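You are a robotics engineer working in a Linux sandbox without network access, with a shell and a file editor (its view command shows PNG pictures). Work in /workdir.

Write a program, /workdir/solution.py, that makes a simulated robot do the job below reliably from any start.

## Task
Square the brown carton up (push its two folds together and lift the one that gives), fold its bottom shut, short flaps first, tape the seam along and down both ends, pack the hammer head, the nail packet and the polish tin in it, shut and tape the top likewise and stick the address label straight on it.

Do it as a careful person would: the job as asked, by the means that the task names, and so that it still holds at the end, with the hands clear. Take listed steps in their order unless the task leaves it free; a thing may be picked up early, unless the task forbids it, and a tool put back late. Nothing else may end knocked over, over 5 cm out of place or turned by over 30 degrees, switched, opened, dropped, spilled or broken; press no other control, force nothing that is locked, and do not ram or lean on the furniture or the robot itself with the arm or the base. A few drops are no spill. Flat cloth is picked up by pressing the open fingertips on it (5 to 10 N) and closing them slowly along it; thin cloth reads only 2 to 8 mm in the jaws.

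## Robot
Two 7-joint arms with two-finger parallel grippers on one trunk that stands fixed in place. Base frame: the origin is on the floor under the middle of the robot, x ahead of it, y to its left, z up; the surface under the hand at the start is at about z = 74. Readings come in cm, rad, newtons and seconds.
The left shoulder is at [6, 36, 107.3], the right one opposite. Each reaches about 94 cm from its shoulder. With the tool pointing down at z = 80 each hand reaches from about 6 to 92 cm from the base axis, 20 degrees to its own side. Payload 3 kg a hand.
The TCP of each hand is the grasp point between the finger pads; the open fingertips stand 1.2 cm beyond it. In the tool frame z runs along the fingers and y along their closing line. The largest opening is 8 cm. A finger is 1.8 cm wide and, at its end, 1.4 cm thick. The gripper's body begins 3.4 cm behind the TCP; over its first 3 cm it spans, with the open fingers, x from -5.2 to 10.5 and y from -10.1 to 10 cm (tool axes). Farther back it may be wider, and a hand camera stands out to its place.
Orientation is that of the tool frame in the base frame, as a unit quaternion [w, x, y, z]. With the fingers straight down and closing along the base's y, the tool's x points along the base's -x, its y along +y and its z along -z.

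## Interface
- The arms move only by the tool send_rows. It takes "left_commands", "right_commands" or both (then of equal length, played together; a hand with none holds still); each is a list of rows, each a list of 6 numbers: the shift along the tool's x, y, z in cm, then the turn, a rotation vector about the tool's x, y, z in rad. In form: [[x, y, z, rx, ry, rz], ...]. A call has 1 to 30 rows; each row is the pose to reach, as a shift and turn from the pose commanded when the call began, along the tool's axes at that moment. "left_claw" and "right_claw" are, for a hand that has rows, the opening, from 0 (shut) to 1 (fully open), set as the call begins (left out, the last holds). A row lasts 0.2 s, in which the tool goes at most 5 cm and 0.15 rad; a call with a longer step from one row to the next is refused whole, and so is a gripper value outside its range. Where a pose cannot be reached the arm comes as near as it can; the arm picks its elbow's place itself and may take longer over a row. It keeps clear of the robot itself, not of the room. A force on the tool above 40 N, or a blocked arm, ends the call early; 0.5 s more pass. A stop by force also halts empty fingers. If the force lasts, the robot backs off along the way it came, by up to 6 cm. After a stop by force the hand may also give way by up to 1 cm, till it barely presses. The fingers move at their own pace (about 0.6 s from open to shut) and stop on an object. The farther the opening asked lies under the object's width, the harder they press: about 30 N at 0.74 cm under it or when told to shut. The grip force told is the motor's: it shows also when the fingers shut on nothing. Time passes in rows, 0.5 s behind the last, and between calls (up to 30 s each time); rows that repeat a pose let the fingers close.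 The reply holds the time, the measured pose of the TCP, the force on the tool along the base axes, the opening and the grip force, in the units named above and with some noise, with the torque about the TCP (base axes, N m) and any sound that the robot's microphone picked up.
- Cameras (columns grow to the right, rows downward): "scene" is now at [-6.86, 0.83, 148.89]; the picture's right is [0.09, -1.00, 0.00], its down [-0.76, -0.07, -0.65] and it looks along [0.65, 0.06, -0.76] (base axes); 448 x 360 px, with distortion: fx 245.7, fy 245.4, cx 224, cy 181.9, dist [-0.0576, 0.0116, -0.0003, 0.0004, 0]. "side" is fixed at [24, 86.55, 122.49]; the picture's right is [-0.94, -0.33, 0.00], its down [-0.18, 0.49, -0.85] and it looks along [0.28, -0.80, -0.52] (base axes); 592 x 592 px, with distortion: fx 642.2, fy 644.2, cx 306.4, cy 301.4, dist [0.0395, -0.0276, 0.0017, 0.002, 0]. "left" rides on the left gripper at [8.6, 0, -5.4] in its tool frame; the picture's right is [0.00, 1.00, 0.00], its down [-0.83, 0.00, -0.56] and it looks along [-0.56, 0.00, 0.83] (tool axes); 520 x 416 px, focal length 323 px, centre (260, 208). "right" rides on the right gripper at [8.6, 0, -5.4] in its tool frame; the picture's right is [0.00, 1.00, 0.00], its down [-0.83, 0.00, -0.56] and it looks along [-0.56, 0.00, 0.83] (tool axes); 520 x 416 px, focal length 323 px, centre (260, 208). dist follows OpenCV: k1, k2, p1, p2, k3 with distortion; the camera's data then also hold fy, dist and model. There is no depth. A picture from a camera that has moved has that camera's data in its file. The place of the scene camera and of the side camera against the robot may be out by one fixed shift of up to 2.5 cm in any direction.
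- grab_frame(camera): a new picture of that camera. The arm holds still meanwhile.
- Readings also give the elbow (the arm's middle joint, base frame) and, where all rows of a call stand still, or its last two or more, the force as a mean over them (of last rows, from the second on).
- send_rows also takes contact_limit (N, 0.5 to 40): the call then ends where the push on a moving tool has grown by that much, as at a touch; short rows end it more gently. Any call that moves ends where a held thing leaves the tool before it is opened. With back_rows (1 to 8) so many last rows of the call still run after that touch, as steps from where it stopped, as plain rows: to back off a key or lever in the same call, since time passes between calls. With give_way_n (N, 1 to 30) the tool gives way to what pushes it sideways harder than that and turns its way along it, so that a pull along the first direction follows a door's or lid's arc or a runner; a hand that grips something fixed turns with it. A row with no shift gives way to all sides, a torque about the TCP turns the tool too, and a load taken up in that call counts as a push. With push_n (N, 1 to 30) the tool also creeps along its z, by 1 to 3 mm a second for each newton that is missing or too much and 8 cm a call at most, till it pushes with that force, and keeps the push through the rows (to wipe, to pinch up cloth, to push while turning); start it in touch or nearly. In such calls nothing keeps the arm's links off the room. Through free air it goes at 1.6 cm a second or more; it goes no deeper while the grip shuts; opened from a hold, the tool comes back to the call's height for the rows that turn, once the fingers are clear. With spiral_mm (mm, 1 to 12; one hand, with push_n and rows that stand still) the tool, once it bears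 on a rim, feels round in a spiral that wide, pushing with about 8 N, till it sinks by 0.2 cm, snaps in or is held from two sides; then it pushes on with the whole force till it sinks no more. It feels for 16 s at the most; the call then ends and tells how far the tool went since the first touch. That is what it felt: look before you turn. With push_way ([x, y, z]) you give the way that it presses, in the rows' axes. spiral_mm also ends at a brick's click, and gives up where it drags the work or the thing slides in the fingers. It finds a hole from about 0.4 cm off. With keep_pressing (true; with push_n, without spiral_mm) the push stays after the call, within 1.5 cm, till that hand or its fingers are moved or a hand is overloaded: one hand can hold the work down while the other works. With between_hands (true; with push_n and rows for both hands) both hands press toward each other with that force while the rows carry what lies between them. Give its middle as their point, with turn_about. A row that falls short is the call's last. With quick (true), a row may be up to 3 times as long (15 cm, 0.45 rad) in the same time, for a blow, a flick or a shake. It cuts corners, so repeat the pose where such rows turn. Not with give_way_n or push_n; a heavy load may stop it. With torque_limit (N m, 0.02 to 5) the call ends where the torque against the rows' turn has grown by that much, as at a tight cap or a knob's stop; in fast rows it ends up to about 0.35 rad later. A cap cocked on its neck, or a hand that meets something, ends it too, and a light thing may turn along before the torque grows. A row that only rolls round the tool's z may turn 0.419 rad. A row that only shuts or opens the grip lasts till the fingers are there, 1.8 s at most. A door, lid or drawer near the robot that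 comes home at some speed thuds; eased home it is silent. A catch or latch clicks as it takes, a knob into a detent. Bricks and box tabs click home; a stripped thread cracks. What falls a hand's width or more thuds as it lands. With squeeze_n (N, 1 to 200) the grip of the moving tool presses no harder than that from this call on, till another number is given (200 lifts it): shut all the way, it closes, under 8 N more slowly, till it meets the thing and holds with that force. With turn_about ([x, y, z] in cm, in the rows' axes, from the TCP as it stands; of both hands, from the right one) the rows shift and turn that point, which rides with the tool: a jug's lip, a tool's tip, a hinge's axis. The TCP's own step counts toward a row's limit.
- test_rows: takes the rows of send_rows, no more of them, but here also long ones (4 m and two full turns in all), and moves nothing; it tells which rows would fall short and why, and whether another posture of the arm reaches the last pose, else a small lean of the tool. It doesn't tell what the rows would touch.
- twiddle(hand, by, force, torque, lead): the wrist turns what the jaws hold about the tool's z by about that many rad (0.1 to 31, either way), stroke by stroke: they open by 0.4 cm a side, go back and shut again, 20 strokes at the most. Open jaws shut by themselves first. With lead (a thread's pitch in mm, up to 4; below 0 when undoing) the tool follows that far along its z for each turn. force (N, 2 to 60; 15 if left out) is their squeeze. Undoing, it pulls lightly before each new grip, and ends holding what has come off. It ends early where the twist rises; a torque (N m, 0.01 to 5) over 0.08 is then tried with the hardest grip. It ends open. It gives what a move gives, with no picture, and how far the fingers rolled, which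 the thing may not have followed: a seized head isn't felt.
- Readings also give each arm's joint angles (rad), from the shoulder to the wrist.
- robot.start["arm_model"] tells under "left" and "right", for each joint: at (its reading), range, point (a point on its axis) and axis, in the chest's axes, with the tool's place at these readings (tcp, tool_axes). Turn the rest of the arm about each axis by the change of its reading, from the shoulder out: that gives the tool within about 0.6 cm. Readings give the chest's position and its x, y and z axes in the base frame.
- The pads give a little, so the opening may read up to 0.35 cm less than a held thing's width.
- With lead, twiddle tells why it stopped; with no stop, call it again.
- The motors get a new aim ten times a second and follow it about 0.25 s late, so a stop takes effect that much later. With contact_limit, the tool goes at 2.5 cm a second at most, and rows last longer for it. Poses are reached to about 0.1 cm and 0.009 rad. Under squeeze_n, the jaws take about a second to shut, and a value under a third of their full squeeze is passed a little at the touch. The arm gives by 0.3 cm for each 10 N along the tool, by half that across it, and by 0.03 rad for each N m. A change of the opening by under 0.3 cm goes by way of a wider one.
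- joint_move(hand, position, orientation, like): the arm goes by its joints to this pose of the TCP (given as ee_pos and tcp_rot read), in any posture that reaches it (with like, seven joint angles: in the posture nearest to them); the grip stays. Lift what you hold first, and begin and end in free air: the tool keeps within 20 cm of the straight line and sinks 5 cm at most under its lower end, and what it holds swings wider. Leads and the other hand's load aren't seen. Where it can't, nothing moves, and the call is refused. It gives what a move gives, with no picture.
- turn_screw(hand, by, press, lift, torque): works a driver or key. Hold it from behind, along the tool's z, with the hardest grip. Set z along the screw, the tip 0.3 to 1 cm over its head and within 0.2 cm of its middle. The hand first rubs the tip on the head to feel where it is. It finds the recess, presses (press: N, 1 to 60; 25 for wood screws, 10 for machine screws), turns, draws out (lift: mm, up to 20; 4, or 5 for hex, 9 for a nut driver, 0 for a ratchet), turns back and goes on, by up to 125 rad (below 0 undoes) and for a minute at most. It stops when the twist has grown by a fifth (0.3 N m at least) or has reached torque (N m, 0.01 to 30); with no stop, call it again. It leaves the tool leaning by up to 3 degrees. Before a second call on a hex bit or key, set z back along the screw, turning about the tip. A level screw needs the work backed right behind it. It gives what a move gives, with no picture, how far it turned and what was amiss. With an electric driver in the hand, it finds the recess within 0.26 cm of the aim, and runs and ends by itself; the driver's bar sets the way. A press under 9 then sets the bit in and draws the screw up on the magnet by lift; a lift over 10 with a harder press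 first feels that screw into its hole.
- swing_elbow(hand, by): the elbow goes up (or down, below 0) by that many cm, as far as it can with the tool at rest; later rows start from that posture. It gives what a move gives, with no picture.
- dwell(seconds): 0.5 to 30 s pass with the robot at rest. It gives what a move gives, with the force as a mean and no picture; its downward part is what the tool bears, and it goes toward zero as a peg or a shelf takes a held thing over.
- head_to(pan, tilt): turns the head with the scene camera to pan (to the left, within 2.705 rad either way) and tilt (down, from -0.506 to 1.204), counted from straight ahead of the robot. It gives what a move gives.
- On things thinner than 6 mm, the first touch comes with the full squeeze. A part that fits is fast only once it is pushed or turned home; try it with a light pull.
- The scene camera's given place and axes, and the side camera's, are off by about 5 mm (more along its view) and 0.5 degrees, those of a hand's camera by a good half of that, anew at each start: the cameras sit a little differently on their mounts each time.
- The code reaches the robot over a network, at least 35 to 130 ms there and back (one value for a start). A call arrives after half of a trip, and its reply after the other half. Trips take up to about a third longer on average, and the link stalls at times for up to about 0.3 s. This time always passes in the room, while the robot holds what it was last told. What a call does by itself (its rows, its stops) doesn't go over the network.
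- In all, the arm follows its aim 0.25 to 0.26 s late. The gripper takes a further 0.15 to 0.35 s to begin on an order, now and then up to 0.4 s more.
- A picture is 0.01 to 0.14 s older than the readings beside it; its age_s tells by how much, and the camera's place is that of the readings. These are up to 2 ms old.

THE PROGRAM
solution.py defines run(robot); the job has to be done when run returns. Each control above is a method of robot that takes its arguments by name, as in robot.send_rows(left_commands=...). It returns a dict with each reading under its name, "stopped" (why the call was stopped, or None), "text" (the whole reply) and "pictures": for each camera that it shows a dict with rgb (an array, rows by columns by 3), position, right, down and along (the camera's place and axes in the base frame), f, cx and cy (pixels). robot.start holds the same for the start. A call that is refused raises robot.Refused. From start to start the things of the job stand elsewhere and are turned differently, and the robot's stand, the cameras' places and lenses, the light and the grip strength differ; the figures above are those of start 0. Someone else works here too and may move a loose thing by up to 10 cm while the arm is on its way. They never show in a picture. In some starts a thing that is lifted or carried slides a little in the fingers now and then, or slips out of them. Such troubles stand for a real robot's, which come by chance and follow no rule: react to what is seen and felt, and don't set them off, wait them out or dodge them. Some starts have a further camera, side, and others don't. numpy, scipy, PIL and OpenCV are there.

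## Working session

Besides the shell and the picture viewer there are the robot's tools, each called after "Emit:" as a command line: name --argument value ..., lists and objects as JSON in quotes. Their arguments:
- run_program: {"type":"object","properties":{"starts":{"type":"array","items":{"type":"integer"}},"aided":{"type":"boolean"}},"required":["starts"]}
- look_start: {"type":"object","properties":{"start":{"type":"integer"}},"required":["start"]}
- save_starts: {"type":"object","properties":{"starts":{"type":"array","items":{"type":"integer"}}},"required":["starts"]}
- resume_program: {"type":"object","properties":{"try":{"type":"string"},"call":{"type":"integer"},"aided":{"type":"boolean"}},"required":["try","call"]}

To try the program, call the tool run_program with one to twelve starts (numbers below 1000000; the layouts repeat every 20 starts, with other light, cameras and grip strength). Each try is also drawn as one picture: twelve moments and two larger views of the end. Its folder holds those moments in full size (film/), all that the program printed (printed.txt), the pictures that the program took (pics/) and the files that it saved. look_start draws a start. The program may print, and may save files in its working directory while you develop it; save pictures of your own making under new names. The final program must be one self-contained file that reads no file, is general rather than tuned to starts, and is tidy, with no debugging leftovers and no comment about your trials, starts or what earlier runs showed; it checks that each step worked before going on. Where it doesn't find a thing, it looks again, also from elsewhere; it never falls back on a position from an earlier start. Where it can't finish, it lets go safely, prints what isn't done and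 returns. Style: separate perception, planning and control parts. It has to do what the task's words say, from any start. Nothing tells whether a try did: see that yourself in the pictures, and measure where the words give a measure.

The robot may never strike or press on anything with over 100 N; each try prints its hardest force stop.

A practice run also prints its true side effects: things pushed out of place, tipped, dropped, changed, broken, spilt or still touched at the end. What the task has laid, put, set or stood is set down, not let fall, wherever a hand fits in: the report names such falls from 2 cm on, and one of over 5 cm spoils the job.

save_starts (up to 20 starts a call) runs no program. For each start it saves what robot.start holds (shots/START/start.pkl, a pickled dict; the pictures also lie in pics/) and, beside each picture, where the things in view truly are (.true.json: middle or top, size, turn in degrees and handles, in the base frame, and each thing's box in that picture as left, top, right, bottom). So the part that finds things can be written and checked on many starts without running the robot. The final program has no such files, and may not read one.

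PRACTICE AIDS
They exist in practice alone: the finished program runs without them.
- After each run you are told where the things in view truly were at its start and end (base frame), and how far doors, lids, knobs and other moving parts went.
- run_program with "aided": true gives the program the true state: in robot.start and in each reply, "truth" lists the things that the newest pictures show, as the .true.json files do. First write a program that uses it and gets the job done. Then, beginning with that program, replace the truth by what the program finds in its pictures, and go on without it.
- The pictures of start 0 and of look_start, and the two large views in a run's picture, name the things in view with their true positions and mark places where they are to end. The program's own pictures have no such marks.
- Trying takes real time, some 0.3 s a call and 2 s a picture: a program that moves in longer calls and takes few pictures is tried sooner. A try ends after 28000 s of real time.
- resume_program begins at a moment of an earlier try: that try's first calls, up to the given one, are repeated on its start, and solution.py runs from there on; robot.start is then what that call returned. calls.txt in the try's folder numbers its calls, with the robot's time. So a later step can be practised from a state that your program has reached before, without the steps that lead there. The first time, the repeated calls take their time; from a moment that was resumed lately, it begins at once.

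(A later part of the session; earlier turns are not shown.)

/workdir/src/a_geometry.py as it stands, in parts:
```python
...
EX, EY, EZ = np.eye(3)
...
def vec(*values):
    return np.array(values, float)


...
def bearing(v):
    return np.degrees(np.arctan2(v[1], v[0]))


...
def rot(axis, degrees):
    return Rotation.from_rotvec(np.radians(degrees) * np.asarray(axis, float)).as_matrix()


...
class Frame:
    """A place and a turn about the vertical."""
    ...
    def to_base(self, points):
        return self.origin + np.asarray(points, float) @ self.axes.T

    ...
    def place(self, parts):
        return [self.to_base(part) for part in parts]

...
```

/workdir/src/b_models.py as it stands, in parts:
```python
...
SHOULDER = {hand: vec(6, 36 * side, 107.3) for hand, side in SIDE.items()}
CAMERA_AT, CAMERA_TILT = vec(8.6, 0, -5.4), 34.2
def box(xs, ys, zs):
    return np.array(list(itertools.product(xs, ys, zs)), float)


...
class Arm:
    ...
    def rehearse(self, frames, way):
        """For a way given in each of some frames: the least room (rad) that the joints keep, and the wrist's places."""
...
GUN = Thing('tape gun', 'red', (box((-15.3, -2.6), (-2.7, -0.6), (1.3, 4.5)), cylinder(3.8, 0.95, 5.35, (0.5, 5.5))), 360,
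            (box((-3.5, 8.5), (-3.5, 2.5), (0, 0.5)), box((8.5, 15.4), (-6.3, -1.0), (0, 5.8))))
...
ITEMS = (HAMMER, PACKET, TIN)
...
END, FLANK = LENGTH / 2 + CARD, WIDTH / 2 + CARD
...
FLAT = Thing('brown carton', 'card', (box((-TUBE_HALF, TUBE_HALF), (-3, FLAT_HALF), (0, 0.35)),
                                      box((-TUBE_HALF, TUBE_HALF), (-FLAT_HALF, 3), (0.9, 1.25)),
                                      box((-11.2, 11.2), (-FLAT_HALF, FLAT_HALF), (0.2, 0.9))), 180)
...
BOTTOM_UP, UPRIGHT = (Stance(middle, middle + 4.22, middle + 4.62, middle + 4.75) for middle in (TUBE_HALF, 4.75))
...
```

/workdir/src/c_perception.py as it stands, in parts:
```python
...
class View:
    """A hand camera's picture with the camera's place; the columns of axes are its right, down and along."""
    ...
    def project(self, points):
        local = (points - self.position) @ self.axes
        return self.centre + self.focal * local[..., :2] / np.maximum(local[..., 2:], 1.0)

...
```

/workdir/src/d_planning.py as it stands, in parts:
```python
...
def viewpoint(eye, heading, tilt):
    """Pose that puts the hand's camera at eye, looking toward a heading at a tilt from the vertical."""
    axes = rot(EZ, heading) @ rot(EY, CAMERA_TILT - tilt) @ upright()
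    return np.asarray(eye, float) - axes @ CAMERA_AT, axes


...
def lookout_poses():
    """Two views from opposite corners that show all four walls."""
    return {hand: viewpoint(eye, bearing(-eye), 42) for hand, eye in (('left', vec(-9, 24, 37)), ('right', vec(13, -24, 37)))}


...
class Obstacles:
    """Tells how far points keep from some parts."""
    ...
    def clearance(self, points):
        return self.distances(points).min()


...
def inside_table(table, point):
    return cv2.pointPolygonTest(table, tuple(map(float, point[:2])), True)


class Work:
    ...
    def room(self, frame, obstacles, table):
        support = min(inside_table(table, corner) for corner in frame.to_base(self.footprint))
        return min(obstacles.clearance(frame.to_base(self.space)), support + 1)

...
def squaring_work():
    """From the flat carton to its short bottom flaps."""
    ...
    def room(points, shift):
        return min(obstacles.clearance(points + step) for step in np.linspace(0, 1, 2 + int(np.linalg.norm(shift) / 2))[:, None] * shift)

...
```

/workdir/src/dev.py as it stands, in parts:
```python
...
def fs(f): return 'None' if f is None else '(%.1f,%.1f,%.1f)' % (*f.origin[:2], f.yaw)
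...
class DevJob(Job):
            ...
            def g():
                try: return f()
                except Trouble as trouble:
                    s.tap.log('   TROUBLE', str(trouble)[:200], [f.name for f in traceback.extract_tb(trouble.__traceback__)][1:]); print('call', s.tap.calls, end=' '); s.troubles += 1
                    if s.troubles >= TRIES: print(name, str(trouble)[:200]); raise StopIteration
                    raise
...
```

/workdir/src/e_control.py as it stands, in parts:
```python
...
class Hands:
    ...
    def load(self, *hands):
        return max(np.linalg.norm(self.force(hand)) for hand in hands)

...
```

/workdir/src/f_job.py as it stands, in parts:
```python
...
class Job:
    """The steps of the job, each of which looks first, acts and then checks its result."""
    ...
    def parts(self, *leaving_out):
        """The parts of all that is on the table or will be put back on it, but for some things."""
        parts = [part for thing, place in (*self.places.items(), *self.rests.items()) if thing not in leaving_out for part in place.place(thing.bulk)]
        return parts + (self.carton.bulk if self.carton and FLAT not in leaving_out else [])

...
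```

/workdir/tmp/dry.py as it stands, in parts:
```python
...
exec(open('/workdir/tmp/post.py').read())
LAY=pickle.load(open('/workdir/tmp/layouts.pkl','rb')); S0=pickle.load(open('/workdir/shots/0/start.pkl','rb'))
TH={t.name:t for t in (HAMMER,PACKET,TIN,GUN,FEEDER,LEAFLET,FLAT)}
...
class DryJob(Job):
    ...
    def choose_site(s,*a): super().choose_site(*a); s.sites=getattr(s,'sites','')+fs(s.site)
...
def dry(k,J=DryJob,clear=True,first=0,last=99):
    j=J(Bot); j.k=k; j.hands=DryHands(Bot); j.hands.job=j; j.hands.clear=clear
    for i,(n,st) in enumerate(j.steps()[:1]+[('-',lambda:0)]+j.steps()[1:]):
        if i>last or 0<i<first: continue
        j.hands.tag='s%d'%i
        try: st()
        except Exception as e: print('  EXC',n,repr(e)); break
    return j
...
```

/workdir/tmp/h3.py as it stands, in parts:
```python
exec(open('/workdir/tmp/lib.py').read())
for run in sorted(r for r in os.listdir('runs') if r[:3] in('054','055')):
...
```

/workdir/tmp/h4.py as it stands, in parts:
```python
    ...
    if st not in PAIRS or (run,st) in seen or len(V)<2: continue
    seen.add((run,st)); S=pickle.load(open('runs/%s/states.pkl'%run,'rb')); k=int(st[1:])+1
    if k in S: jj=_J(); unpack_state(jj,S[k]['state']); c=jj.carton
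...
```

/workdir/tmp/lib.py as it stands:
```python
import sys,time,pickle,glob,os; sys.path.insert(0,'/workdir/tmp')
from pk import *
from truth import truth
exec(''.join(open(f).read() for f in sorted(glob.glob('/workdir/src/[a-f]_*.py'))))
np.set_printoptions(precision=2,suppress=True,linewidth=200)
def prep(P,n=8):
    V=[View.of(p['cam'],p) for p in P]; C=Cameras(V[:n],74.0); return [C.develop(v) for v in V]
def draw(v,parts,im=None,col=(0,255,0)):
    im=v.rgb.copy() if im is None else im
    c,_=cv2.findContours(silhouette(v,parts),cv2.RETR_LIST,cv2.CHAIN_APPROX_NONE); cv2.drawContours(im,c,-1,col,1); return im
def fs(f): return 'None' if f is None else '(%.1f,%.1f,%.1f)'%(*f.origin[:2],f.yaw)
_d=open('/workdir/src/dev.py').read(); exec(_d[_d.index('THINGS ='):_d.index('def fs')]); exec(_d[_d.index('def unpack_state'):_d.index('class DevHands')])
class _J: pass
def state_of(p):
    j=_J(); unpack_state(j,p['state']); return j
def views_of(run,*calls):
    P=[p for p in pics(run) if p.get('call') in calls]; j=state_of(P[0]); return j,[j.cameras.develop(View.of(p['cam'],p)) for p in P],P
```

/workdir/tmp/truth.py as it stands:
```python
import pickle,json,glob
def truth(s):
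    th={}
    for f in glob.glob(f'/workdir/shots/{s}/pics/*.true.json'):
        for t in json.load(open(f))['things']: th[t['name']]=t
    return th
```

View /workdir/tmp/m.png

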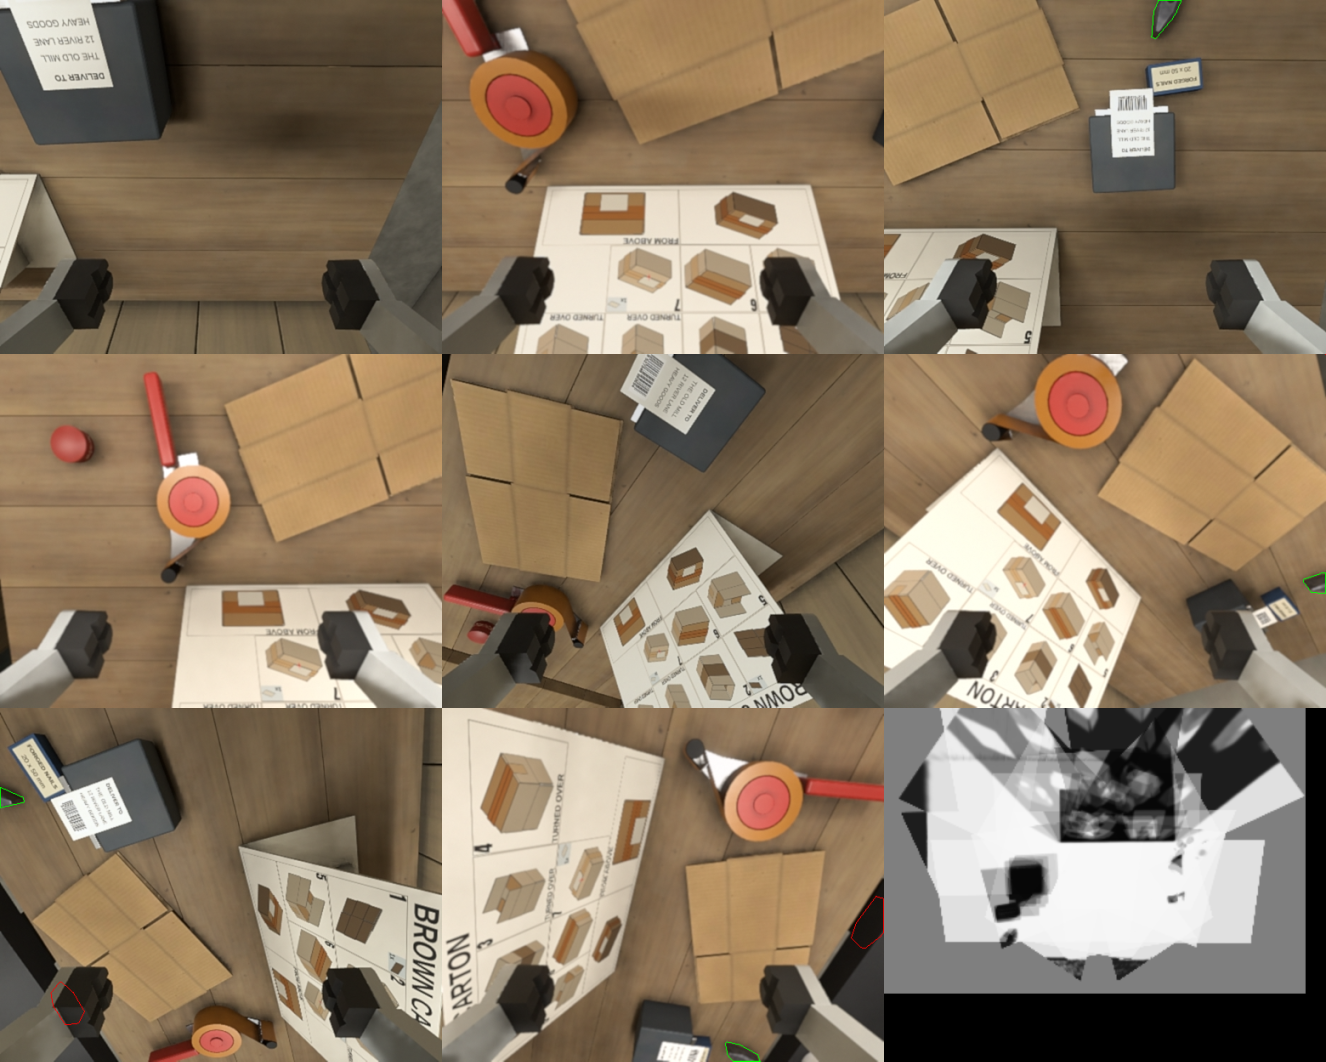

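```bash
cd /workdir; cat > tmp/i1.py <<'E'
exec(open('/workdir/tmp/dry.py').read().split("if __name__")[0])
j=DryJob(Bot); far=Obstacles([box((200,201),(0,1),(0,1))])
for site in ((55,14),(60,13),(63,15)):
    for eye,tilt in (((21,-17,19),22),((21,-17,15),22),((20,-20,15),28),((19,-18,13),30),((20,-22,13),36),((21,-17,15),36),((19,-17,16),36)):
        e=vec(eye[0],eye[1],BOTTOM_UP.top+eye[2]); p=viewpoint(e,bearing(END*EX-e),tilt); F=Frame(vec(*site,74))
        r,w=j.arms['right'].rehearse([F],[lookout_poses()['right'],p]); v=View('r',None,e,(p[1]@rot(EY,-CAMERA_TILT)@np.array([[0,1,0],[-1,0,0],[0,0,1.]]).T),323,vec(260,208))
        print(site,eye,tilt,'room %.2f'%r[0],'wrist dist %.1f'%np.linalg.norm(w[-1,0]-SHOULDER['right']),'tcp',p[0].round(1),v.project(np.array([[0,5,16.35],[0,-5,16.35],[10.35,5,12],[10.35,-5,12]])).round().tolist())
for k in (0,1):
    P=LAY[k]; d=P['d']; j.places={TH[n]:Frame(vec(*P[n][0],74),P[n][1]) for n in TH}; j.table=np.float32(box((33.5+d[0],103+d[0]),(-50+d[1],66+d[1]),(0,))[[0,1,3,2],None,:2])
    W=squaring_work(); Job.choose_site(j,W,(-15,-10,-5,0),(*ITEMS,GUN)); g=Obstacles(j.places[GUN].place(GUN.bulk))
    print(k,fs(j.site),'gun clr',g.clearance(j.site.to_base(W.low_space)),'room',W.room(j.site,Obstacles(j.parts(FLAT,GUN,*ITEMS)),j.table))
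    Job.choose_site(j,W,(-15,-10,-5,0),ITEMS); print('   hard',fs(j.site),W.room(j.site,Obstacles(j.parts(FLAT,*ITEMS)),j.table))
E
python tmp/i1.py
```

```text
(55, 14) (21, -17, 19) 22 room 0.16 wrist dist 69.7 tcp [ 17.1 -10.8  28.3] [[329.0, 438.0], [404.0, 368.0], [232.0, 353.0], [291.0, 277.0]]
(55, 14) (21, -17, 15) 22 room 0.24 wrist dist 69.0 tcp [ 17.1 -10.8  24.3] [[339.0, 492.0], [429.0, 417.0], [228.0, 391.0], [296.0, 308.0]]
(55, 14) (20, -20, 15) 28 room 0.35 wrist dist 67.9 tcp [ 16.5 -12.8  25.1] [[343.0, 446.0], [417.0, 379.0], [236.0, 366.0], [288.0, 291.0]]
(55, 14) (19, -18, 13) 30 room 0.36 wrist dist 67.5 tcp [ 15.5 -10.6  23.3] [[350.0, 441.0], [435.0, 372.0], [234.0, 356.0], [291.0, 275.0]]
(55, 14) (20, -22, 13) 36 room 0.42 wrist dist 66.9 tcp [ 16.5 -14.   24.2] [[341.0, 413.0], [412.0, 360.0], [239.0, 344.0], [285.0, 278.0]]
(55, 14) (21, -17, 15) 36 room 0.20 wrist dist 69.4 tcp [16.3 -9.6 26.2] [[327.0, 375.0], [410.0, 318.0], [231.0, 297.0], [294.0, 226.0]]
(55, 14) (19, -17, 16) 36 room 0.28 wrist dist 68.6 tcp [15.  -9.2 27.2] [[336.0, 355.0], [413.0, 291.0], [236.0, 283.0], [289.0, 206.0]]
(60, 13) (21, -17, 19) 22 room -1.00 wrist dist 71.9 tcp [ 17.1 -10.8  28.3] [[329.0, 438.0], [404.0, 368.0], [232.0, 353.0], [291.0, 277.0]]
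(60, 13) (21, -17, 15) 22 room -1.00 wrist dist 71.9 tcp [ 17.1 -10.8  24.3] [[339.0, 492.0], [429.0, 417.0], [228.0, 391.0], [296.0, 308.0]]
(60, 13) (20, -20, 15) 28 room -0.13 wrist dist 71.4 tcp [ 16.5 -12.8  25.1] [[343.0, 446.0], [417.0, 379.0], [236.0, 366.0], [288.0, 291.0]]
(60, 13) (19, -18, 13) 30 room -0.09 wrist dist 71.4 tcp [ 15.5 -10.6  23.3] [[350.0, 441.0], [435.0, 372.0], [234.0, 356.0], [291.0, 275.0]]
(60, 13) (20, -22, 13) 36 room 0.02 wrist dist 70.8 tcp [ 16.5 -14.   24.2] [[341.0, 413.0], [412.0, 360.0], [239.0, 344.0], [285.0, 278.0]]
(60, 13) (21, -17, 15) 36 room -1.00 wrist dist 71.9 tcp [16.3 -9.6 26.2] [[327.0, 375.0], [410.0, 318.0], [231.0, 297.0], [294.0, 226.0]]
(60, 13) (19, -17, 16) 36 room -1.00 wrist dist 71.9 tcp [15.  -9.2 27.2] [[336.0, 355.0], [413.0, 291.0], [236.0, 283.0], [289.0, 206.0]]
(63, 15) (21, -17, 19) 22 room -1.00 wrist dist 71.9 tcp [ 17.1 -10.8  28.3] [[329.0, 438.0], [404.0, 368.0], [232.0, 353.0], [291.0, 277.0]]
(63, 15) (21, -17, 15) 22 room -1.00 wrist dist 71.7 tcp [ 17.1 -10.8  24.3] [[339.0, 492.0], [429.0, 417.0], [228.0, 391.0], [296.0, 308.0]]
(63, 15) (20, -20, 15) 28 room -1.00 wrist dist 71.9 tcp [ 16.5 -12.8  25.1] [[343.0, 446.0], [417.0, 379.0], [236.0, 366.0], [288.0, 291.0]]
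(63, 15) (19, -18, 13) 30 room -1.00 wrist dist 71.7 tcp [ 15.5 -10.6  23.3] [[350.0, 441.0], [435.0, 372.0], [234.0, 356.0], [291.0, 275.0]]
(63, 15) (20, -22, 13) 36 room -1.00 wrist dist 71.8 tcp [ 16.5 -14.   24.2] [[341.0, 413.0], [412.0, 360.0], [239.0, 344.0], [285.0, 278.0]]
(63, 15) (21, -17, 15) 36 room -1.00 wrist dist 71.9 tcp [16.3 -9.6 26.2] [[327.0, 375.0], [410.0, 318.0], [231.0, 297.0], [294.0, 226.0]]
(63, 15) (19, -17, 16) 36 room -1.00 wrist dist 71.8 tcp [15.  -9.2 27.2] [[336.0, 355.0], [413.0, 291.0], [236.0, 283.0], [289.0, 206.0]]
0 (51.0,11.0,-2.5) gun clr -0.5999999999999943 room 3.202123928178935
   hard (43.0,14.0,-5.0) 1.9935613797798837
1 (51.0,9.0,-5.0) gun clr -1.1645043682451153 room 2.934884588164657
   hard (44.0,14.0,2.5) 1.2565343792182802
```

```bash
cd /workdir; cat > tmp/i2.py <<'E'
exec(open('tmp/lib.py').read())
LAY=pickle.load(open('/workdir/tmp/layouts.pkl','rb'))
for r in sorted(glob.glob('runs/05[57]_*')):
    n=int(r.split('start')[1]); S=pickle.load(open(r+'/states.pkl','rb'))[2]['state']; t=np.float32(S['table']); d=LAY[n%20]['d']
    def edge(y):
        xs=np.arange(5,70,0.25); return next(x for x in xs if inside_table(t,(x,y))>=0)-33.5-d[0]
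    print(n,d,[round(edge(y),1) for y in (-35,-15,5,25,45)])
E
python tmp/i2.py
```

```text
23 [  0. -10.] [np.float64(0.0), np.float64(0.0), np.float64(0.0), np.float64(0.0), np.float64(0.0)]
25 [5. 5.] [np.float64(0.0), np.float64(0.0), np.float64(0.0), np.float64(-0.2), np.float64(-0.2)]
30 [15. -5.] [np.float64(-0.3), np.float64(-0.5), np.float64(-0.5), np.float64(-0.5), np.float64(-0.5)]
31 [ -5. -10.] [np.float64(0.2), np.float64(-0.2), np.float64(-0.5), np.float64(-0.2), np.float64(0.2)]
32 [-10.  -5.] [np.float64(2.8), np.float64(-0.5), np.float64(-0.8), np.float64(0.0), np.float64(3.0)]
33 [-10. -10.] [np.float64(2.8), np.float64(-0.5), np.float64(-0.8), np.float64(0.5), np.float64(3.2)]
34 [-5.38 -4.93] [np.float64(0.6), np.float64(0.1), np.float64(-0.1), np.float64(-0.1), np.float64(0.1)]
35 [-10. -10.] [np.float64(3.2), np.float64(-0.2), np.float64(-1.0), np.float64(0.0), np.float64(3.0)]
36 [ -5. -10.] [np.float64(-0.5), np.float64(-1.2), np.float64(-2.0), np.float64(-1.5), np.float64(-0.8)]
37 [-10.  -5.] [np.float64(3.2), np.float64(0.0), np.float64(-1.0), np.float64(0.0), np.float64(3.0)]
38 [0. 0.] [np.float64(-0.2), np.float64(-0.5), np.float64(-0.8), np.float64(-0.8), np.float64(-0.5)]
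39 [-10. -10.] [np.float64(3.5), np.float64(0.0), np.float64(-0.5), np.float64(0.8), np.float64(3.2)]
30 [15. -5.] [np.float64(-0.3), np.float64(-0.5), np.float64(-0.5), np.float64(-0.5), np.float64(-0.5)]
32 [-10.  -5.] [np.float64(2.8), np.float64(-0.5), np.float64(-0.8), np.float64(0.0), np.float64(3.0)]
38 [0. 0.] [np.float64(-0.2), np.float64(-0.5), np.float64(-0.8), np.float64(-0.8), np.float64(-0.5)]
40 [0. 0.] [np.float64(0.0), np.float64(0.0), np.float64(-0.2), np.float64(-0.2), np.float64(-0.5)]
41 [-5.  0.] [np.float64(-0.2), np.float64(-0.5), np.float64(-0.5), np.float64(-0.5), np.float64(-0.2)]
44 [-5.  0.] [np.float64(0.0), np.float64(-0.5), np.float64(-0.8), np.float64(-0.8), np.float64(-0.2)]
47 [ -5. -10.] [np.float64(-2.0), np.float64(-4.8), np.float64(-3.8), np.float64(-2.2), np.float64(-0.8)]
48 [5. 0.] [np.float64(0.0), np.float64(0.0), np.float64(0.0), np.float64(0.0), np.float64(0.0)]
51 [ -5. -10.] [np.float64(0.0), np.float64(-0.5), np.float64(-0.5), np.float64(-0.5), np.float64(0.2)]
52 [-10.  -5.] [np.float64(3.5), np.float64(-0.5), np.float64(-1.0), np.float64(0.0), np.float64(3.0)]
53 [-10. -10.] [np.float64(3.0), np.float64(-0.5), np.float64(-0.8), np.float64(0.5), np.float64(3.0)]
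55 [-10. -10.] [np.float64(3.2), np.float64(0.0), np.float64(-1.0), np.float64(0.0), np.float64(3.5)]
```

```bash
cd /workdir && wc -l src/*.py && cat src/a_geometry.py src/b_models.py
```

```text
   158 src/a_geometry.py
   177 src/b_models.py
   348 src/c_perception.py
   436 src/d_planning.py
    97 src/dev.py
   141 src/e_control.py
   658 src/f_job.py
  2015 total
"""Square up, tape, fill, shut and label a carton with two arms.

Lengths are in cm, forces in N, and angles in degrees unless a name says otherwise. A pose is a pair
(position of the TCP, matrix whose columns are the tool's axes). The parts of this file are geometry,
models, perception, planning, control and the job itself.
"""
import contextlib
import itertools
from dataclasses import dataclass, replace

import cv2
import numpy as np
from scipy import optimize
from scipy.spatial import ConvexHull
from scipy.spatial.transform import Rotation

# ======================================================================================================
# Geometry
# ======================================================================================================

EX, EY, EZ = np.eye(3)
SIDE = {'left': 1, 'right': -1}
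TIP_REACH = 1.2         # the fingertips stand this far beyond the TCP
TIP_HALF = 0.9          # half a finger's width
FINGER = 1.4            # a finger's thickness
FULL_OPENING = 8.0


def vec(*values):
    return np.array(values, float)


def unit(v):
    return np.asarray(v, float) / np.linalg.norm(v, axis=-1, keepdims=True)


def sin(degrees):
    return np.sin(np.radians(degrees))


def cos(degrees):
    return np.cos(np.radians(degrees))


def bearing(v):
    return np.degrees(np.arctan2(v[1], v[0]))


def wrap(degrees, period=360.0):
    """The equivalent angle nearest to zero."""
    return (degrees + period / 2) % period - period / 2


def rot(axis, degrees):
    return Rotation.from_rotvec(np.radians(degrees) * np.asarray(axis, float)).as_matrix()


def rotation_between(first, second):
    """Rotation vector (rad), in the first orientation's axes, that leads to the second."""
    return Rotation.from_matrix(first.T @ second).as_rotvec()


def tool_axes(z, x):
    z = unit(z)
    x = unit(x - z * (x @ z))
    return np.column_stack([x, np.cross(z, x), z])


def upright(yaw=0.0):
    """Fingers straight down; at yaw 0 they close along y and the camera is on the robot's side."""
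    return rot(EZ, yaw) @ tool_axes(-EZ, -EX)


def lean(toward, degrees, camera_ahead):
    """Fingers tilted from the vertical toward a level direction, closing across that direction."""
    x = toward * cos(degrees) + EZ * sin(degrees)
    return tool_axes(toward * sin(degrees) - EZ * cos(degrees), x if camera_ahead else -x)


def tilt_and_yaw(axes):
    """The tilt (rotation vector, degrees) and the yaw for which axes = rot(tilt, 1) @ upright(yaw)."""
    across = np.cross(-EZ, axes[:, 2])
    size = np.linalg.norm(across)
    tilt = across / (size + 1e-12) * np.degrees(np.arctan2(size, -axes[2, 2]))
    return tilt, bearing(-rot(tilt, -1.0) @ axes[:, 0])


def tip_at(point, axes, edge=0.0, reach=TIP_REACH):
    """Pose that puts the fingertips' middle, or their edge at tool x = edge, at a point."""
    return np.asarray(point, float) - axes @ vec(edge, 0, reach), axes


def shifted(pose, by):
    return pose[0] + np.asarray(by, float), pose[1]


def between(first, second, share):
    turn = Rotation.from_rotvec(share * rotation_between(first[1], second[1])).as_matrix()
    return first[0] + (second[0] - first[0]) * share, first[1] @ turn


def steps_needed(first, second, step, swing):
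    """The number of steps from one pose to another, if none is longer than a step (cm) or a swing (rad)."""
    distance, turn = np.linalg.norm(second[0] - first[0]), np.linalg.norm(rotation_between(first[1], second[1]))
    return int(np.ceil(max(distance / step, turn / swing) - 1e-6))


def filled_in(way, step, swing):
    return way[:1] + [between(*pair, share) for pair in zip(way, way[1:])
                      for share in np.linspace(0, 1, 1 + steps_needed(*pair, step, swing))[1:]]


def together(*moments):
    """Each hand's list of poses, from moments that give a pose by hand."""
    return {hand: [moment[hand] for moment in moments] for hand in moments[0]}


@dataclass(frozen=True, eq=False)
class Frame:
    """A place and a turn about the vertical."""
    origin: np.ndarray
    yaw: float = 0.0

    @property
    def axes(self):
        c, s = cos(self.yaw), sin(self.yaw)
        return np.array([[c, -s, 0], [s, c, 0], [0, 0, 1]])

    def to_base(self, points):
        return self.origin + np.asarray(points, float) @ self.axes.T

    def to_local(self, points):
        return (np.asarray(points, float) - self.origin) @ self.axes

    def pose(self, local):
        return self.to_base(local[0]), self.axes @ local[1]

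    def local_pose(self, pose):
        return self.to_local(pose[0]), self.axes.T @ pose[1]

    def place(self, parts):
        return [self.to_base(part) for part in parts]

    def moved(self, by=(0, 0, 0), turn=0.0):
        return Frame(self.to_base(by), self.yaw + turn)

    def toward(self, other, share):
        return Frame(self.origin + (other.origin - self.origin) * share, self.yaw + (other.yaw - self.yaw) * share)

    def nearest_turn(self, other, period):
        """This frame, turned by whole periods to come nearest to another."""
        return Frame(self.origin, other.yaw + wrap(self.yaw - other.yaw, period))

    def gap(self, other):
        return np.linalg.norm((other.origin - self.origin)[:2])


BASE = Frame(np.zeros(3))


# ======================================================================================================
# Models: a part is the corners of a convex solid, in a frame that stands on the table under its thing
# ======================================================================================================

TABLE_HEIGHT = 74.0
SHOULDER = {hand: vec(6, 36 * side, 107.3) for hand, side in SIDE.items()}
CAMERA_AT, CAMERA_TILT = vec(8.6, 0, -5.4), 34.2


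def box(xs, ys, zs):
    return np.array(list(itertools.product(xs, ys, zs)), float)


def prism(outline, zs):
    return np.array([(x, y, z) for x, y in outline for z in zs], float)


def cylinder(x, y, radius, zs):
    return prism([(x + radius * cos(a), y + radius * sin(a)) for a in range(0, 360, 15)], zs)


def hand_boxes(opening):
    """Fingers, body, motor, camera and wrist, in the tool frame."""
    inner = opening / 2
    fingers = [box((-TIP_HALF, TIP_HALF), (side * inner, side * (inner + thickness)), zs)
               for side in (1, -1) for thickness, zs in ((FINGER, (-1, TIP_REACH)), (2.9, (-3.4, -1)))]
    return fingers + [box((-2.7, 2.7), (-10.2, 10.2), (-10, -3.4)), box((-5.2, -2.7), (-1.7, 1.7), (-7.8, -4.2)),
                      box((7.5, 11.2), (-2.2, 2.2), (-8, -4.7)), box((-4.2, 4.2), (-4.2, 4.2), (-20, -10.5))]


def hand_parts(pose, opening):
    return [pose[0] + part @ pose[1].T for part in hand_boxes(opening)]


class Arm:
    """Foretells the joints of an arm, which follow the tool with the least turning, for many cases at once."""

    EASY = vec(0.0, -0.3, 0.0, 2.3, 0.0, 1.05, -0.7)
    LEVER = 30.0            # cm that a radian of the tool's turn counts for
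    STRETCHED = 0.8         # rad of the elbow, below which the arm is too straight to be guided well
    WRIST_RADIUS = 6.0

    def __init__(self, model, chest):
        self.rest, self.range = vec(*model['at']), np.array(model['range'])
        self.range[3, 0] = self.STRETCHED
        self.points, self.axes = np.array(model['point']) + chest, unit(model['axis'])
        self.tool = vec(*model['tcp']) + chest, np.array(model['tool_axes']).T

    def rehearse(self, frames, way):
        """For a way given in each of some frames: the least room (rad) that the joints keep, and the wrist's places."""
        origins, turns = np.array([frame.origin for frame in frames]), np.array([frame.axes for frame in frames])
        heading = bearing((origins + turns @ way[0][0] - self.points[0]).T)
        yaw = tilt_and_yaw(way[0][1])[1] + np.array([frame.yaw for frame in frames])
        joints = np.tile(self.EASY, (len(frames), 1))
        joints[:, [0, 6]] = np.radians([heading, heading - yaw]).T * self.axes[0, 2]
        joints[:, 6] = self.EASY[6] + wrap(joints[:, 6] - self.EASY[6], 2 * np.pi)
        room, wrists = np.full(len(frames), np.inf), []
        for position, axes in filled_in(way, 4.0, 0.15):
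            joints, wrist, arrived = self._follow(joints, origins + turns @ position, turns @ axes, 8 if wrists else 30)
            free = np.minimum(joints - self.range[:, 0], self.range[:, 1] - joints).min(axis=1)
            room = np.minimum(room, np.where(arrived, free, -1.0))
            wrists.append(wrist)
        return room, np.array(wrists)

    def _follow(self, joints, positions, axes, steps):
        """The joints and the wrist after some steps toward poses, and whether the tool is there."""
        joints, wrist, away = joints.copy(), np.zeros((len(joints), 3)), np.ones(len(joints), bool)
        while steps and away.any():
            position, turn, jacobian, wrist[away] = self._chain(joints[away])
            twist = Rotation.from_matrix(axes[away] @ turn.transpose(0, 2, 1)).as_rotvec()
            error = np.hstack([positions[away] - position, self.LEVER * twist])
            pull = np.linalg.solve(jacobian @ jacobian.transpose(0, 2, 1) + 2 * np.eye(6), error[:, :, None])
            change = (jacobian.transpose(0, 2, 1) @ pull)[:, :, 0]
            joints[away] += change * 0.2 / np.maximum(np.abs(change).max(axis=1, keepdims=True), 0.2)
            away[away] = np.linalg.norm(error, axis=1) > 0.25
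            steps -= 1
        return joints, wrist, ~away

    def _chain(self, joints):
        """The TCP, the tool's axes, the Jacobian and the wrist."""
        turn, shift, points, axes = np.tile(np.eye(3), (len(joints), 1, 1)), 0, [], []
        for point, axis, angles in zip(self.points, self.axes, (joints - self.rest).T):
            points.append(turn @ point + shift)
            axes.append(turn @ axis)
            turn = turn @ Rotation.from_rotvec(angles[:, None] * axis).as_matrix()
            shift = points[-1] - turn @ point
        position, axes = turn @ self.tool[0] + shift, np.stack(axes, axis=2)
        levers = np.cross(axes, position[:, :, None] - np.stack(points, axis=2), axis=1)
        return position, turn @ self.tool[1], np.concatenate([levers, self.LEVER * axes], axis=1), points[5]


@dataclass(frozen=True, eq=False)
class Thing:
    name: str
    colour: str
    parts: tuple            # the parts that show this colour
    period: int             # the turn after which it looks the same
    others: tuple = ()

    @property
    def bulk(self):
        return self.parts + self.others

    @property
    def size(self):
        return np.ptp(np.vstack(self.parts), axis=0)


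HAMMER = Thing('hammer head', 'grey', (prism([(-4.75, -1.5), (1.4, -1.5), (4.75, -0.35), (4.75, 0.35), (1.4, 1.5), (-4.75, 1.5)], (0, 3)),), 360)
PACKET = Thing('nail packet', 'blue', (box((-4, 4), (-2.25, 2.25), (0, 2.8)),), 180)
TIN = Thing('polish tin', 'red', (cylinder(0, 0, 2.7, (0, 3.2)),), 1)
GUN = Thing('tape gun', 'red', (box((-15.3, -2.6), (-2.7, -0.6), (1.3, 4.5)), cylinder(3.8, 0.95, 5.35, (0.5, 5.5))), 360,
            (box((-3.5, 8.5), (-3.5, 2.5), (0, 0.5)), box((8.5, 15.4), (-6.3, -1.0), (0, 5.8))))
FEEDER = Thing('label feeder', 'grey', (box((-5.3, 5.7), (-5.9, 5.9), (0, 7.4)),), 90, (box((-8.4, -5), (-4, 4), (6.8, 7.5)),))
LABEL = Thing('address label', 'white', (box((-4.55, 4.55), (-2.9, 2.9), (0, 0.01)),), 180)
LEAFLET = Thing('leaflet', 'white', (np.array([(x, y, z) for x, z in ((0, 0.5), (16, 28.5), (20, 0)) for y in (-20.6, 20.6)]),), 360)
ITEMS = (HAMMER, PACKET, TIN)

FEEDER_TOP, LABEL_ON_FEEDER = 7.5, -3.75
GUN_GRIP, GUN_HANDLE = vec(-3.8, -1.7, 2.9), 2.2
ROLLER, ROLLER_RADIUS = vec(14.15, -5.05, 2.9), 1.2

# The carton. Flat or lying, its frame has x along the folds, the bottom toward -x and the short upper panel toward +y.
# Standing, x runs along the seam. A flap's angle is 0 in line with its wall and 90 when shut.
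LENGTH, WIDTH, FLAP, CARD = 20.0, 14.0, 7.0, 0.35
END, FLANK = LENGTH / 2 + CARD, WIDTH / 2 + CARD
TUBE_HALF, FLAT_HALF = 11.6, (LENGTH + WIDTH) / 2
FLAT = Thing('brown carton', 'card', (box((-TUBE_HALF, TUBE_HALF), (-3, FLAT_HALF), (0, 0.35)),
                                      box((-TUBE_HALF, TUBE_HALF), (-FLAT_HALF, 3), (0.9, 1.25)),
                                      box((-11.2, 11.2), (-FLAT_HALF, FLAT_HALF), (0.2, 0.9))), 180)


OPEN, SPREAD, AJAR, SHUT = (0, 0, 0), (-92, -92, 0), (50, 50, 88), (90, 90, 90)
LYING_STATES = ((4,), (30,), (60,), (84,))


@dataclass(frozen=True)
class Stance:
    """Heights on the standing carton."""
    middle: float
    short_hinge: float
    long_hinge: float
    top: float


BOTTOM_UP, UPRIGHT = (Stance(middle, middle + 4.22, middle + 4.62, middle + 4.75) for middle in (TUBE_HALF, 4.75))


def flap_axes(outward, angle):
    """Direction from a flap's hinge to its edge, and the normal of its outer face."""
    return EZ * cos(angle) - outward * sin(angle), outward * cos(angle) + EZ * sin(angle)


@dataclass(frozen=True, eq=False)
class Carton:
    """The opened carton: lying (no stance; bends = angle of its walls) or standing (bends = left, right, short flaps)."""
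    frame: Frame
    bends: tuple
    stance: Stance = None

    @property
    def bulk(self):
        """Lying, the carton counts as one solid; standing, as its walls and the flaps on top of them."""
        if self.stance is None:
            run, rise = WIDTH * cos(self.bends[0]) / 2, WIDTH * sin(self.bends[0]) + 0.7
            return self.frame.place([np.vstack([box((-11.4, 11.4), (shift - 10.25, shift + 10.25), (z,)) for shift, z in ((run, 0), (-run, rise))])])
        boards = []
        for outward, apart, span, hinge, bend in (
                *[(side * EY, WIDTH, LENGTH, self.stance.long_hinge, bend) for side, bend in zip((1, -1), self.bends)],
                *[(side * EX, LENGTH, WIDTH - CARD, self.stance.short_hinge, self.bends[2]) for side in (1, -1)]):
            for angle, reach, extra in ((0, -hinge, CARD), (bend, FLAP, 0)):
                along, normal = flap_axes(outward, angle)
                corners = box((0, reach), (0, CARD), (-span / 2 - extra, span / 2 + extra)) @ np.array([along, normal, np.cross(EZ, outward)])
                boards.append(corners + outward * apart / 2 + EZ * hinge)
        return self.frame.place(boards)
```

```bash
cd /workdir && cat src/e_control.py
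```

```text
# ======================================================================================================
# Control
# ======================================================================================================

class Trouble(Exception):
    """A step did not go as planned."""


class Hands:
    """Moves the two hands along lists of poses and keeps track of what they were last told."""

    ROWS_PER_CALL = 30
    STIFFNESS = 33.0        # N for each cm that a hand gives
    TWIST = 0.03            # rad that it gives for each N m

    def __init__(self, robot):
        self.robot = robot
        self.reading = robot.start
        self.aim = {hand: self.pose(hand) for hand in SIDE}

    def pose(self, hand):
        w, x, y, z = self.reading[hand + '_tcp_rot']
        return vec(*self.reading[hand + '_ee_pos']), Rotation.from_quat([x, y, z, w]).as_matrix()

    def force(self, hand):
        return vec(*self.reading[hand + '_ft_force'])

    def load(self, *hands):
        return max(np.linalg.norm(self.force(hand)) for hand in hands)

    def width(self, hand):
        return self.reading[hand + '_grip_width']

    def heard(self, sound):
        return any(sound in line for line in self.reading['text'].splitlines() if line.startswith('heard'))

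    def view(self, hand):
        return View.of(hand, self.robot.grab_frame(camera=hand)['pictures'][hand])

    def wait(self, seconds):
        self._order('dwell', seconds=seconds)

    def unloaded_pose(self, hand):
        """The measured pose less what the hand gives under its load."""
        position, axes = self.pose(hand)
        if self.load(hand) < 2.5:
            return position, axes
        twist = Rotation.from_rotvec(-self.TWIST * vec(*self.reading[hand + '_ft_torque'])).as_matrix()
        return position - self.force(hand) / self.STIFFNESS, twist @ axes

    def move(self, frame=BASE, step=4.5, swing=0.14, hold=1, opening=None, limits=None, **ways):
        """Move hands together through their poses (left=[...], right=[...]), given in a frame.

        step (cm) and swing (rad) bound a row, hold rows end the move, opening (cm) is set as it begins and limits go
        to send_rows. Returns whether a contact limit ended the move; any other stop raises Trouble.
        """
        limits, corrected = limits or {}, False
        ways = {hand: [frame.pose(pose) for pose in way] for hand, way in ways.items()}
        claws = {} if opening is None else {hand + '_claw': float(np.clip(opening / FULL_OPENING, 0, 1)) for hand in ways}
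        while True:
            paths = self._paths(ways, step, swing, hold)
            part = {hand: path[:self.ROWS_PER_CALL] for hand, path in paths.items()}
            self._order('send_rows', **{hand + '_commands': self._rows(hand, poses) for hand, poses in part.items()}, **claws, **limits)
            stopped = self.reading['stopped']
            strayed = [hand for hand, poses in part.items() if not self._arrive(hand, poses[-1], limits.get('push_way'))]
            if stopped and 'contact_limit' in limits and 'as much as was asked' in self.reading['text']:
                return True
            if stopped or strayed and (limits or corrected):
                raise Trouble(f'a move was stopped ({stopped})' if stopped else f'the {strayed[0]} hand fell short')
            if not strayed and len(paths[next(iter(paths))]) <= self.ROWS_PER_CALL:
                return False
            ways, corrected = {hand: path[self.ROWS_PER_CALL:] or path[-1:] for hand, path in paths.items()}, bool(strayed)

    def go(self, hand, *poses, **options):
        return self.move(**options, **{hand: poses})

    def shift(self, hand, *offsets, frame=BASE, **options):
        """Move one hand by offsets from its aim, along a frame's axes."""
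        return self.go(hand, *[shifted(self.aim[hand], frame.axes @ offset) for offset in offsets], **options)

    def travel(self, height, frame=BASE, opening=None, hold=1, **goals):
        """Bring hands to their goals by way of a height (base frame)."""
        self.move(opening=opening, hold=hold, **{hand: travel_way(hand, self.aim[hand], frame.pose(goal), height) for hand, goal in goals.items()})

    def grip(self, hand, opening, rows=5):
        self.go(hand, opening=opening, hold=rows)

    def touch(self, hand, pose, force, frame=BASE, step=0.4):
        """Move toward a pose until the hand meets something; returns whether it did."""
        return self.go(hand, pose, frame=frame, step=step, limits={'contact_limit': force})

    def push(self, force, way=-EZ, frame=BASE, keep=False, hold=5, step=0.6, swing=0.05, **ways):
        """Go through poses, or stand, while pressing with a force; way is along the frame's axes."""
        limits = {'push_n': force, 'push_way': (self.aim[next(iter(ways))][1].T @ frame.axes @ way).tolist()}
        self.move(frame, step, swing, hold, limits={**limits, 'keep_pressing': True} if keep else limits, **ways)

    def unwind(self, hand):
        """Bring an arm that stands in free air back to an easy posture if it has wound itself up."""
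        joints = vec(*self.reading[hand + '_joint angles'])
        if np.abs(joints[[2, 4]]).max() > 0.5:
            position, axes = self.aim[hand]
            x, y, z, w = Rotation.from_matrix(axes).as_quat().tolist()
            with contextlib.suppress(Trouble):
                self._order('joint_move', hand=hand, position=position.tolist(), orientation=[w, x, y, z], like=Arm.EASY.tolist())
            self.aim[hand] = self.pose(hand)

    def _order(self, control, **arguments):
        try:
            self.reading = getattr(self.robot, control)(**arguments)
        except self.robot.Refused as refusal:
            raise Trouble(f'a move was refused ({refusal})') from refusal

    def _paths(self, ways, step, swing, hold):
        paths = {hand: [] for hand in ways}
        last = {hand: self.aim[hand] for hand in ways}
        for k in range(max(len(way) for way in ways.values())):
            goal = {hand: way[k] if k < len(way) else last[hand] for hand, way in ways.items()}
            count = max(steps_needed(last[hand], goal[hand], step, swing) for hand in ways)
            for hand in ways:
                paths[hand] += [between(last[hand], goal[hand], share) for share in np.linspace(0, 1, count + 1)[1:]]
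            last = goal
        return {hand: path + [last[hand]] * hold for hand, path in paths.items()}

    def _rows(self, hand, poses):
        position, axes = self.aim[hand]
        return [(axes.T @ (p - position)).tolist() + rotation_between(axes, r).tolist() for p, r in poses]

    def _arrive(self, hand, goal, push_way):
        """Bring the aim up to date after a call, so that it does not drift; returns whether the hand came to its goal."""
        position, axes = self.unloaded_pose(hand)
        if push_way is not None:
            way = self.aim[hand][1] @ push_way
            goal = shifted(goal, way * (way @ (position - goal[0])))
        load = self.load(hand)
        arrived = (np.linalg.norm(position - goal[0]) < 0.9 + 0.03 * load
                   and np.linalg.norm(rotation_between(axes, goal[1])) < 0.06 + 0.003 * load)
        trust = 1.0 if self.reading['stopped'] or not arrived else 0.4 * (load < 2.5)
        self.aim[hand] = between(goal, (position, axes), trust)
        return arrived
```

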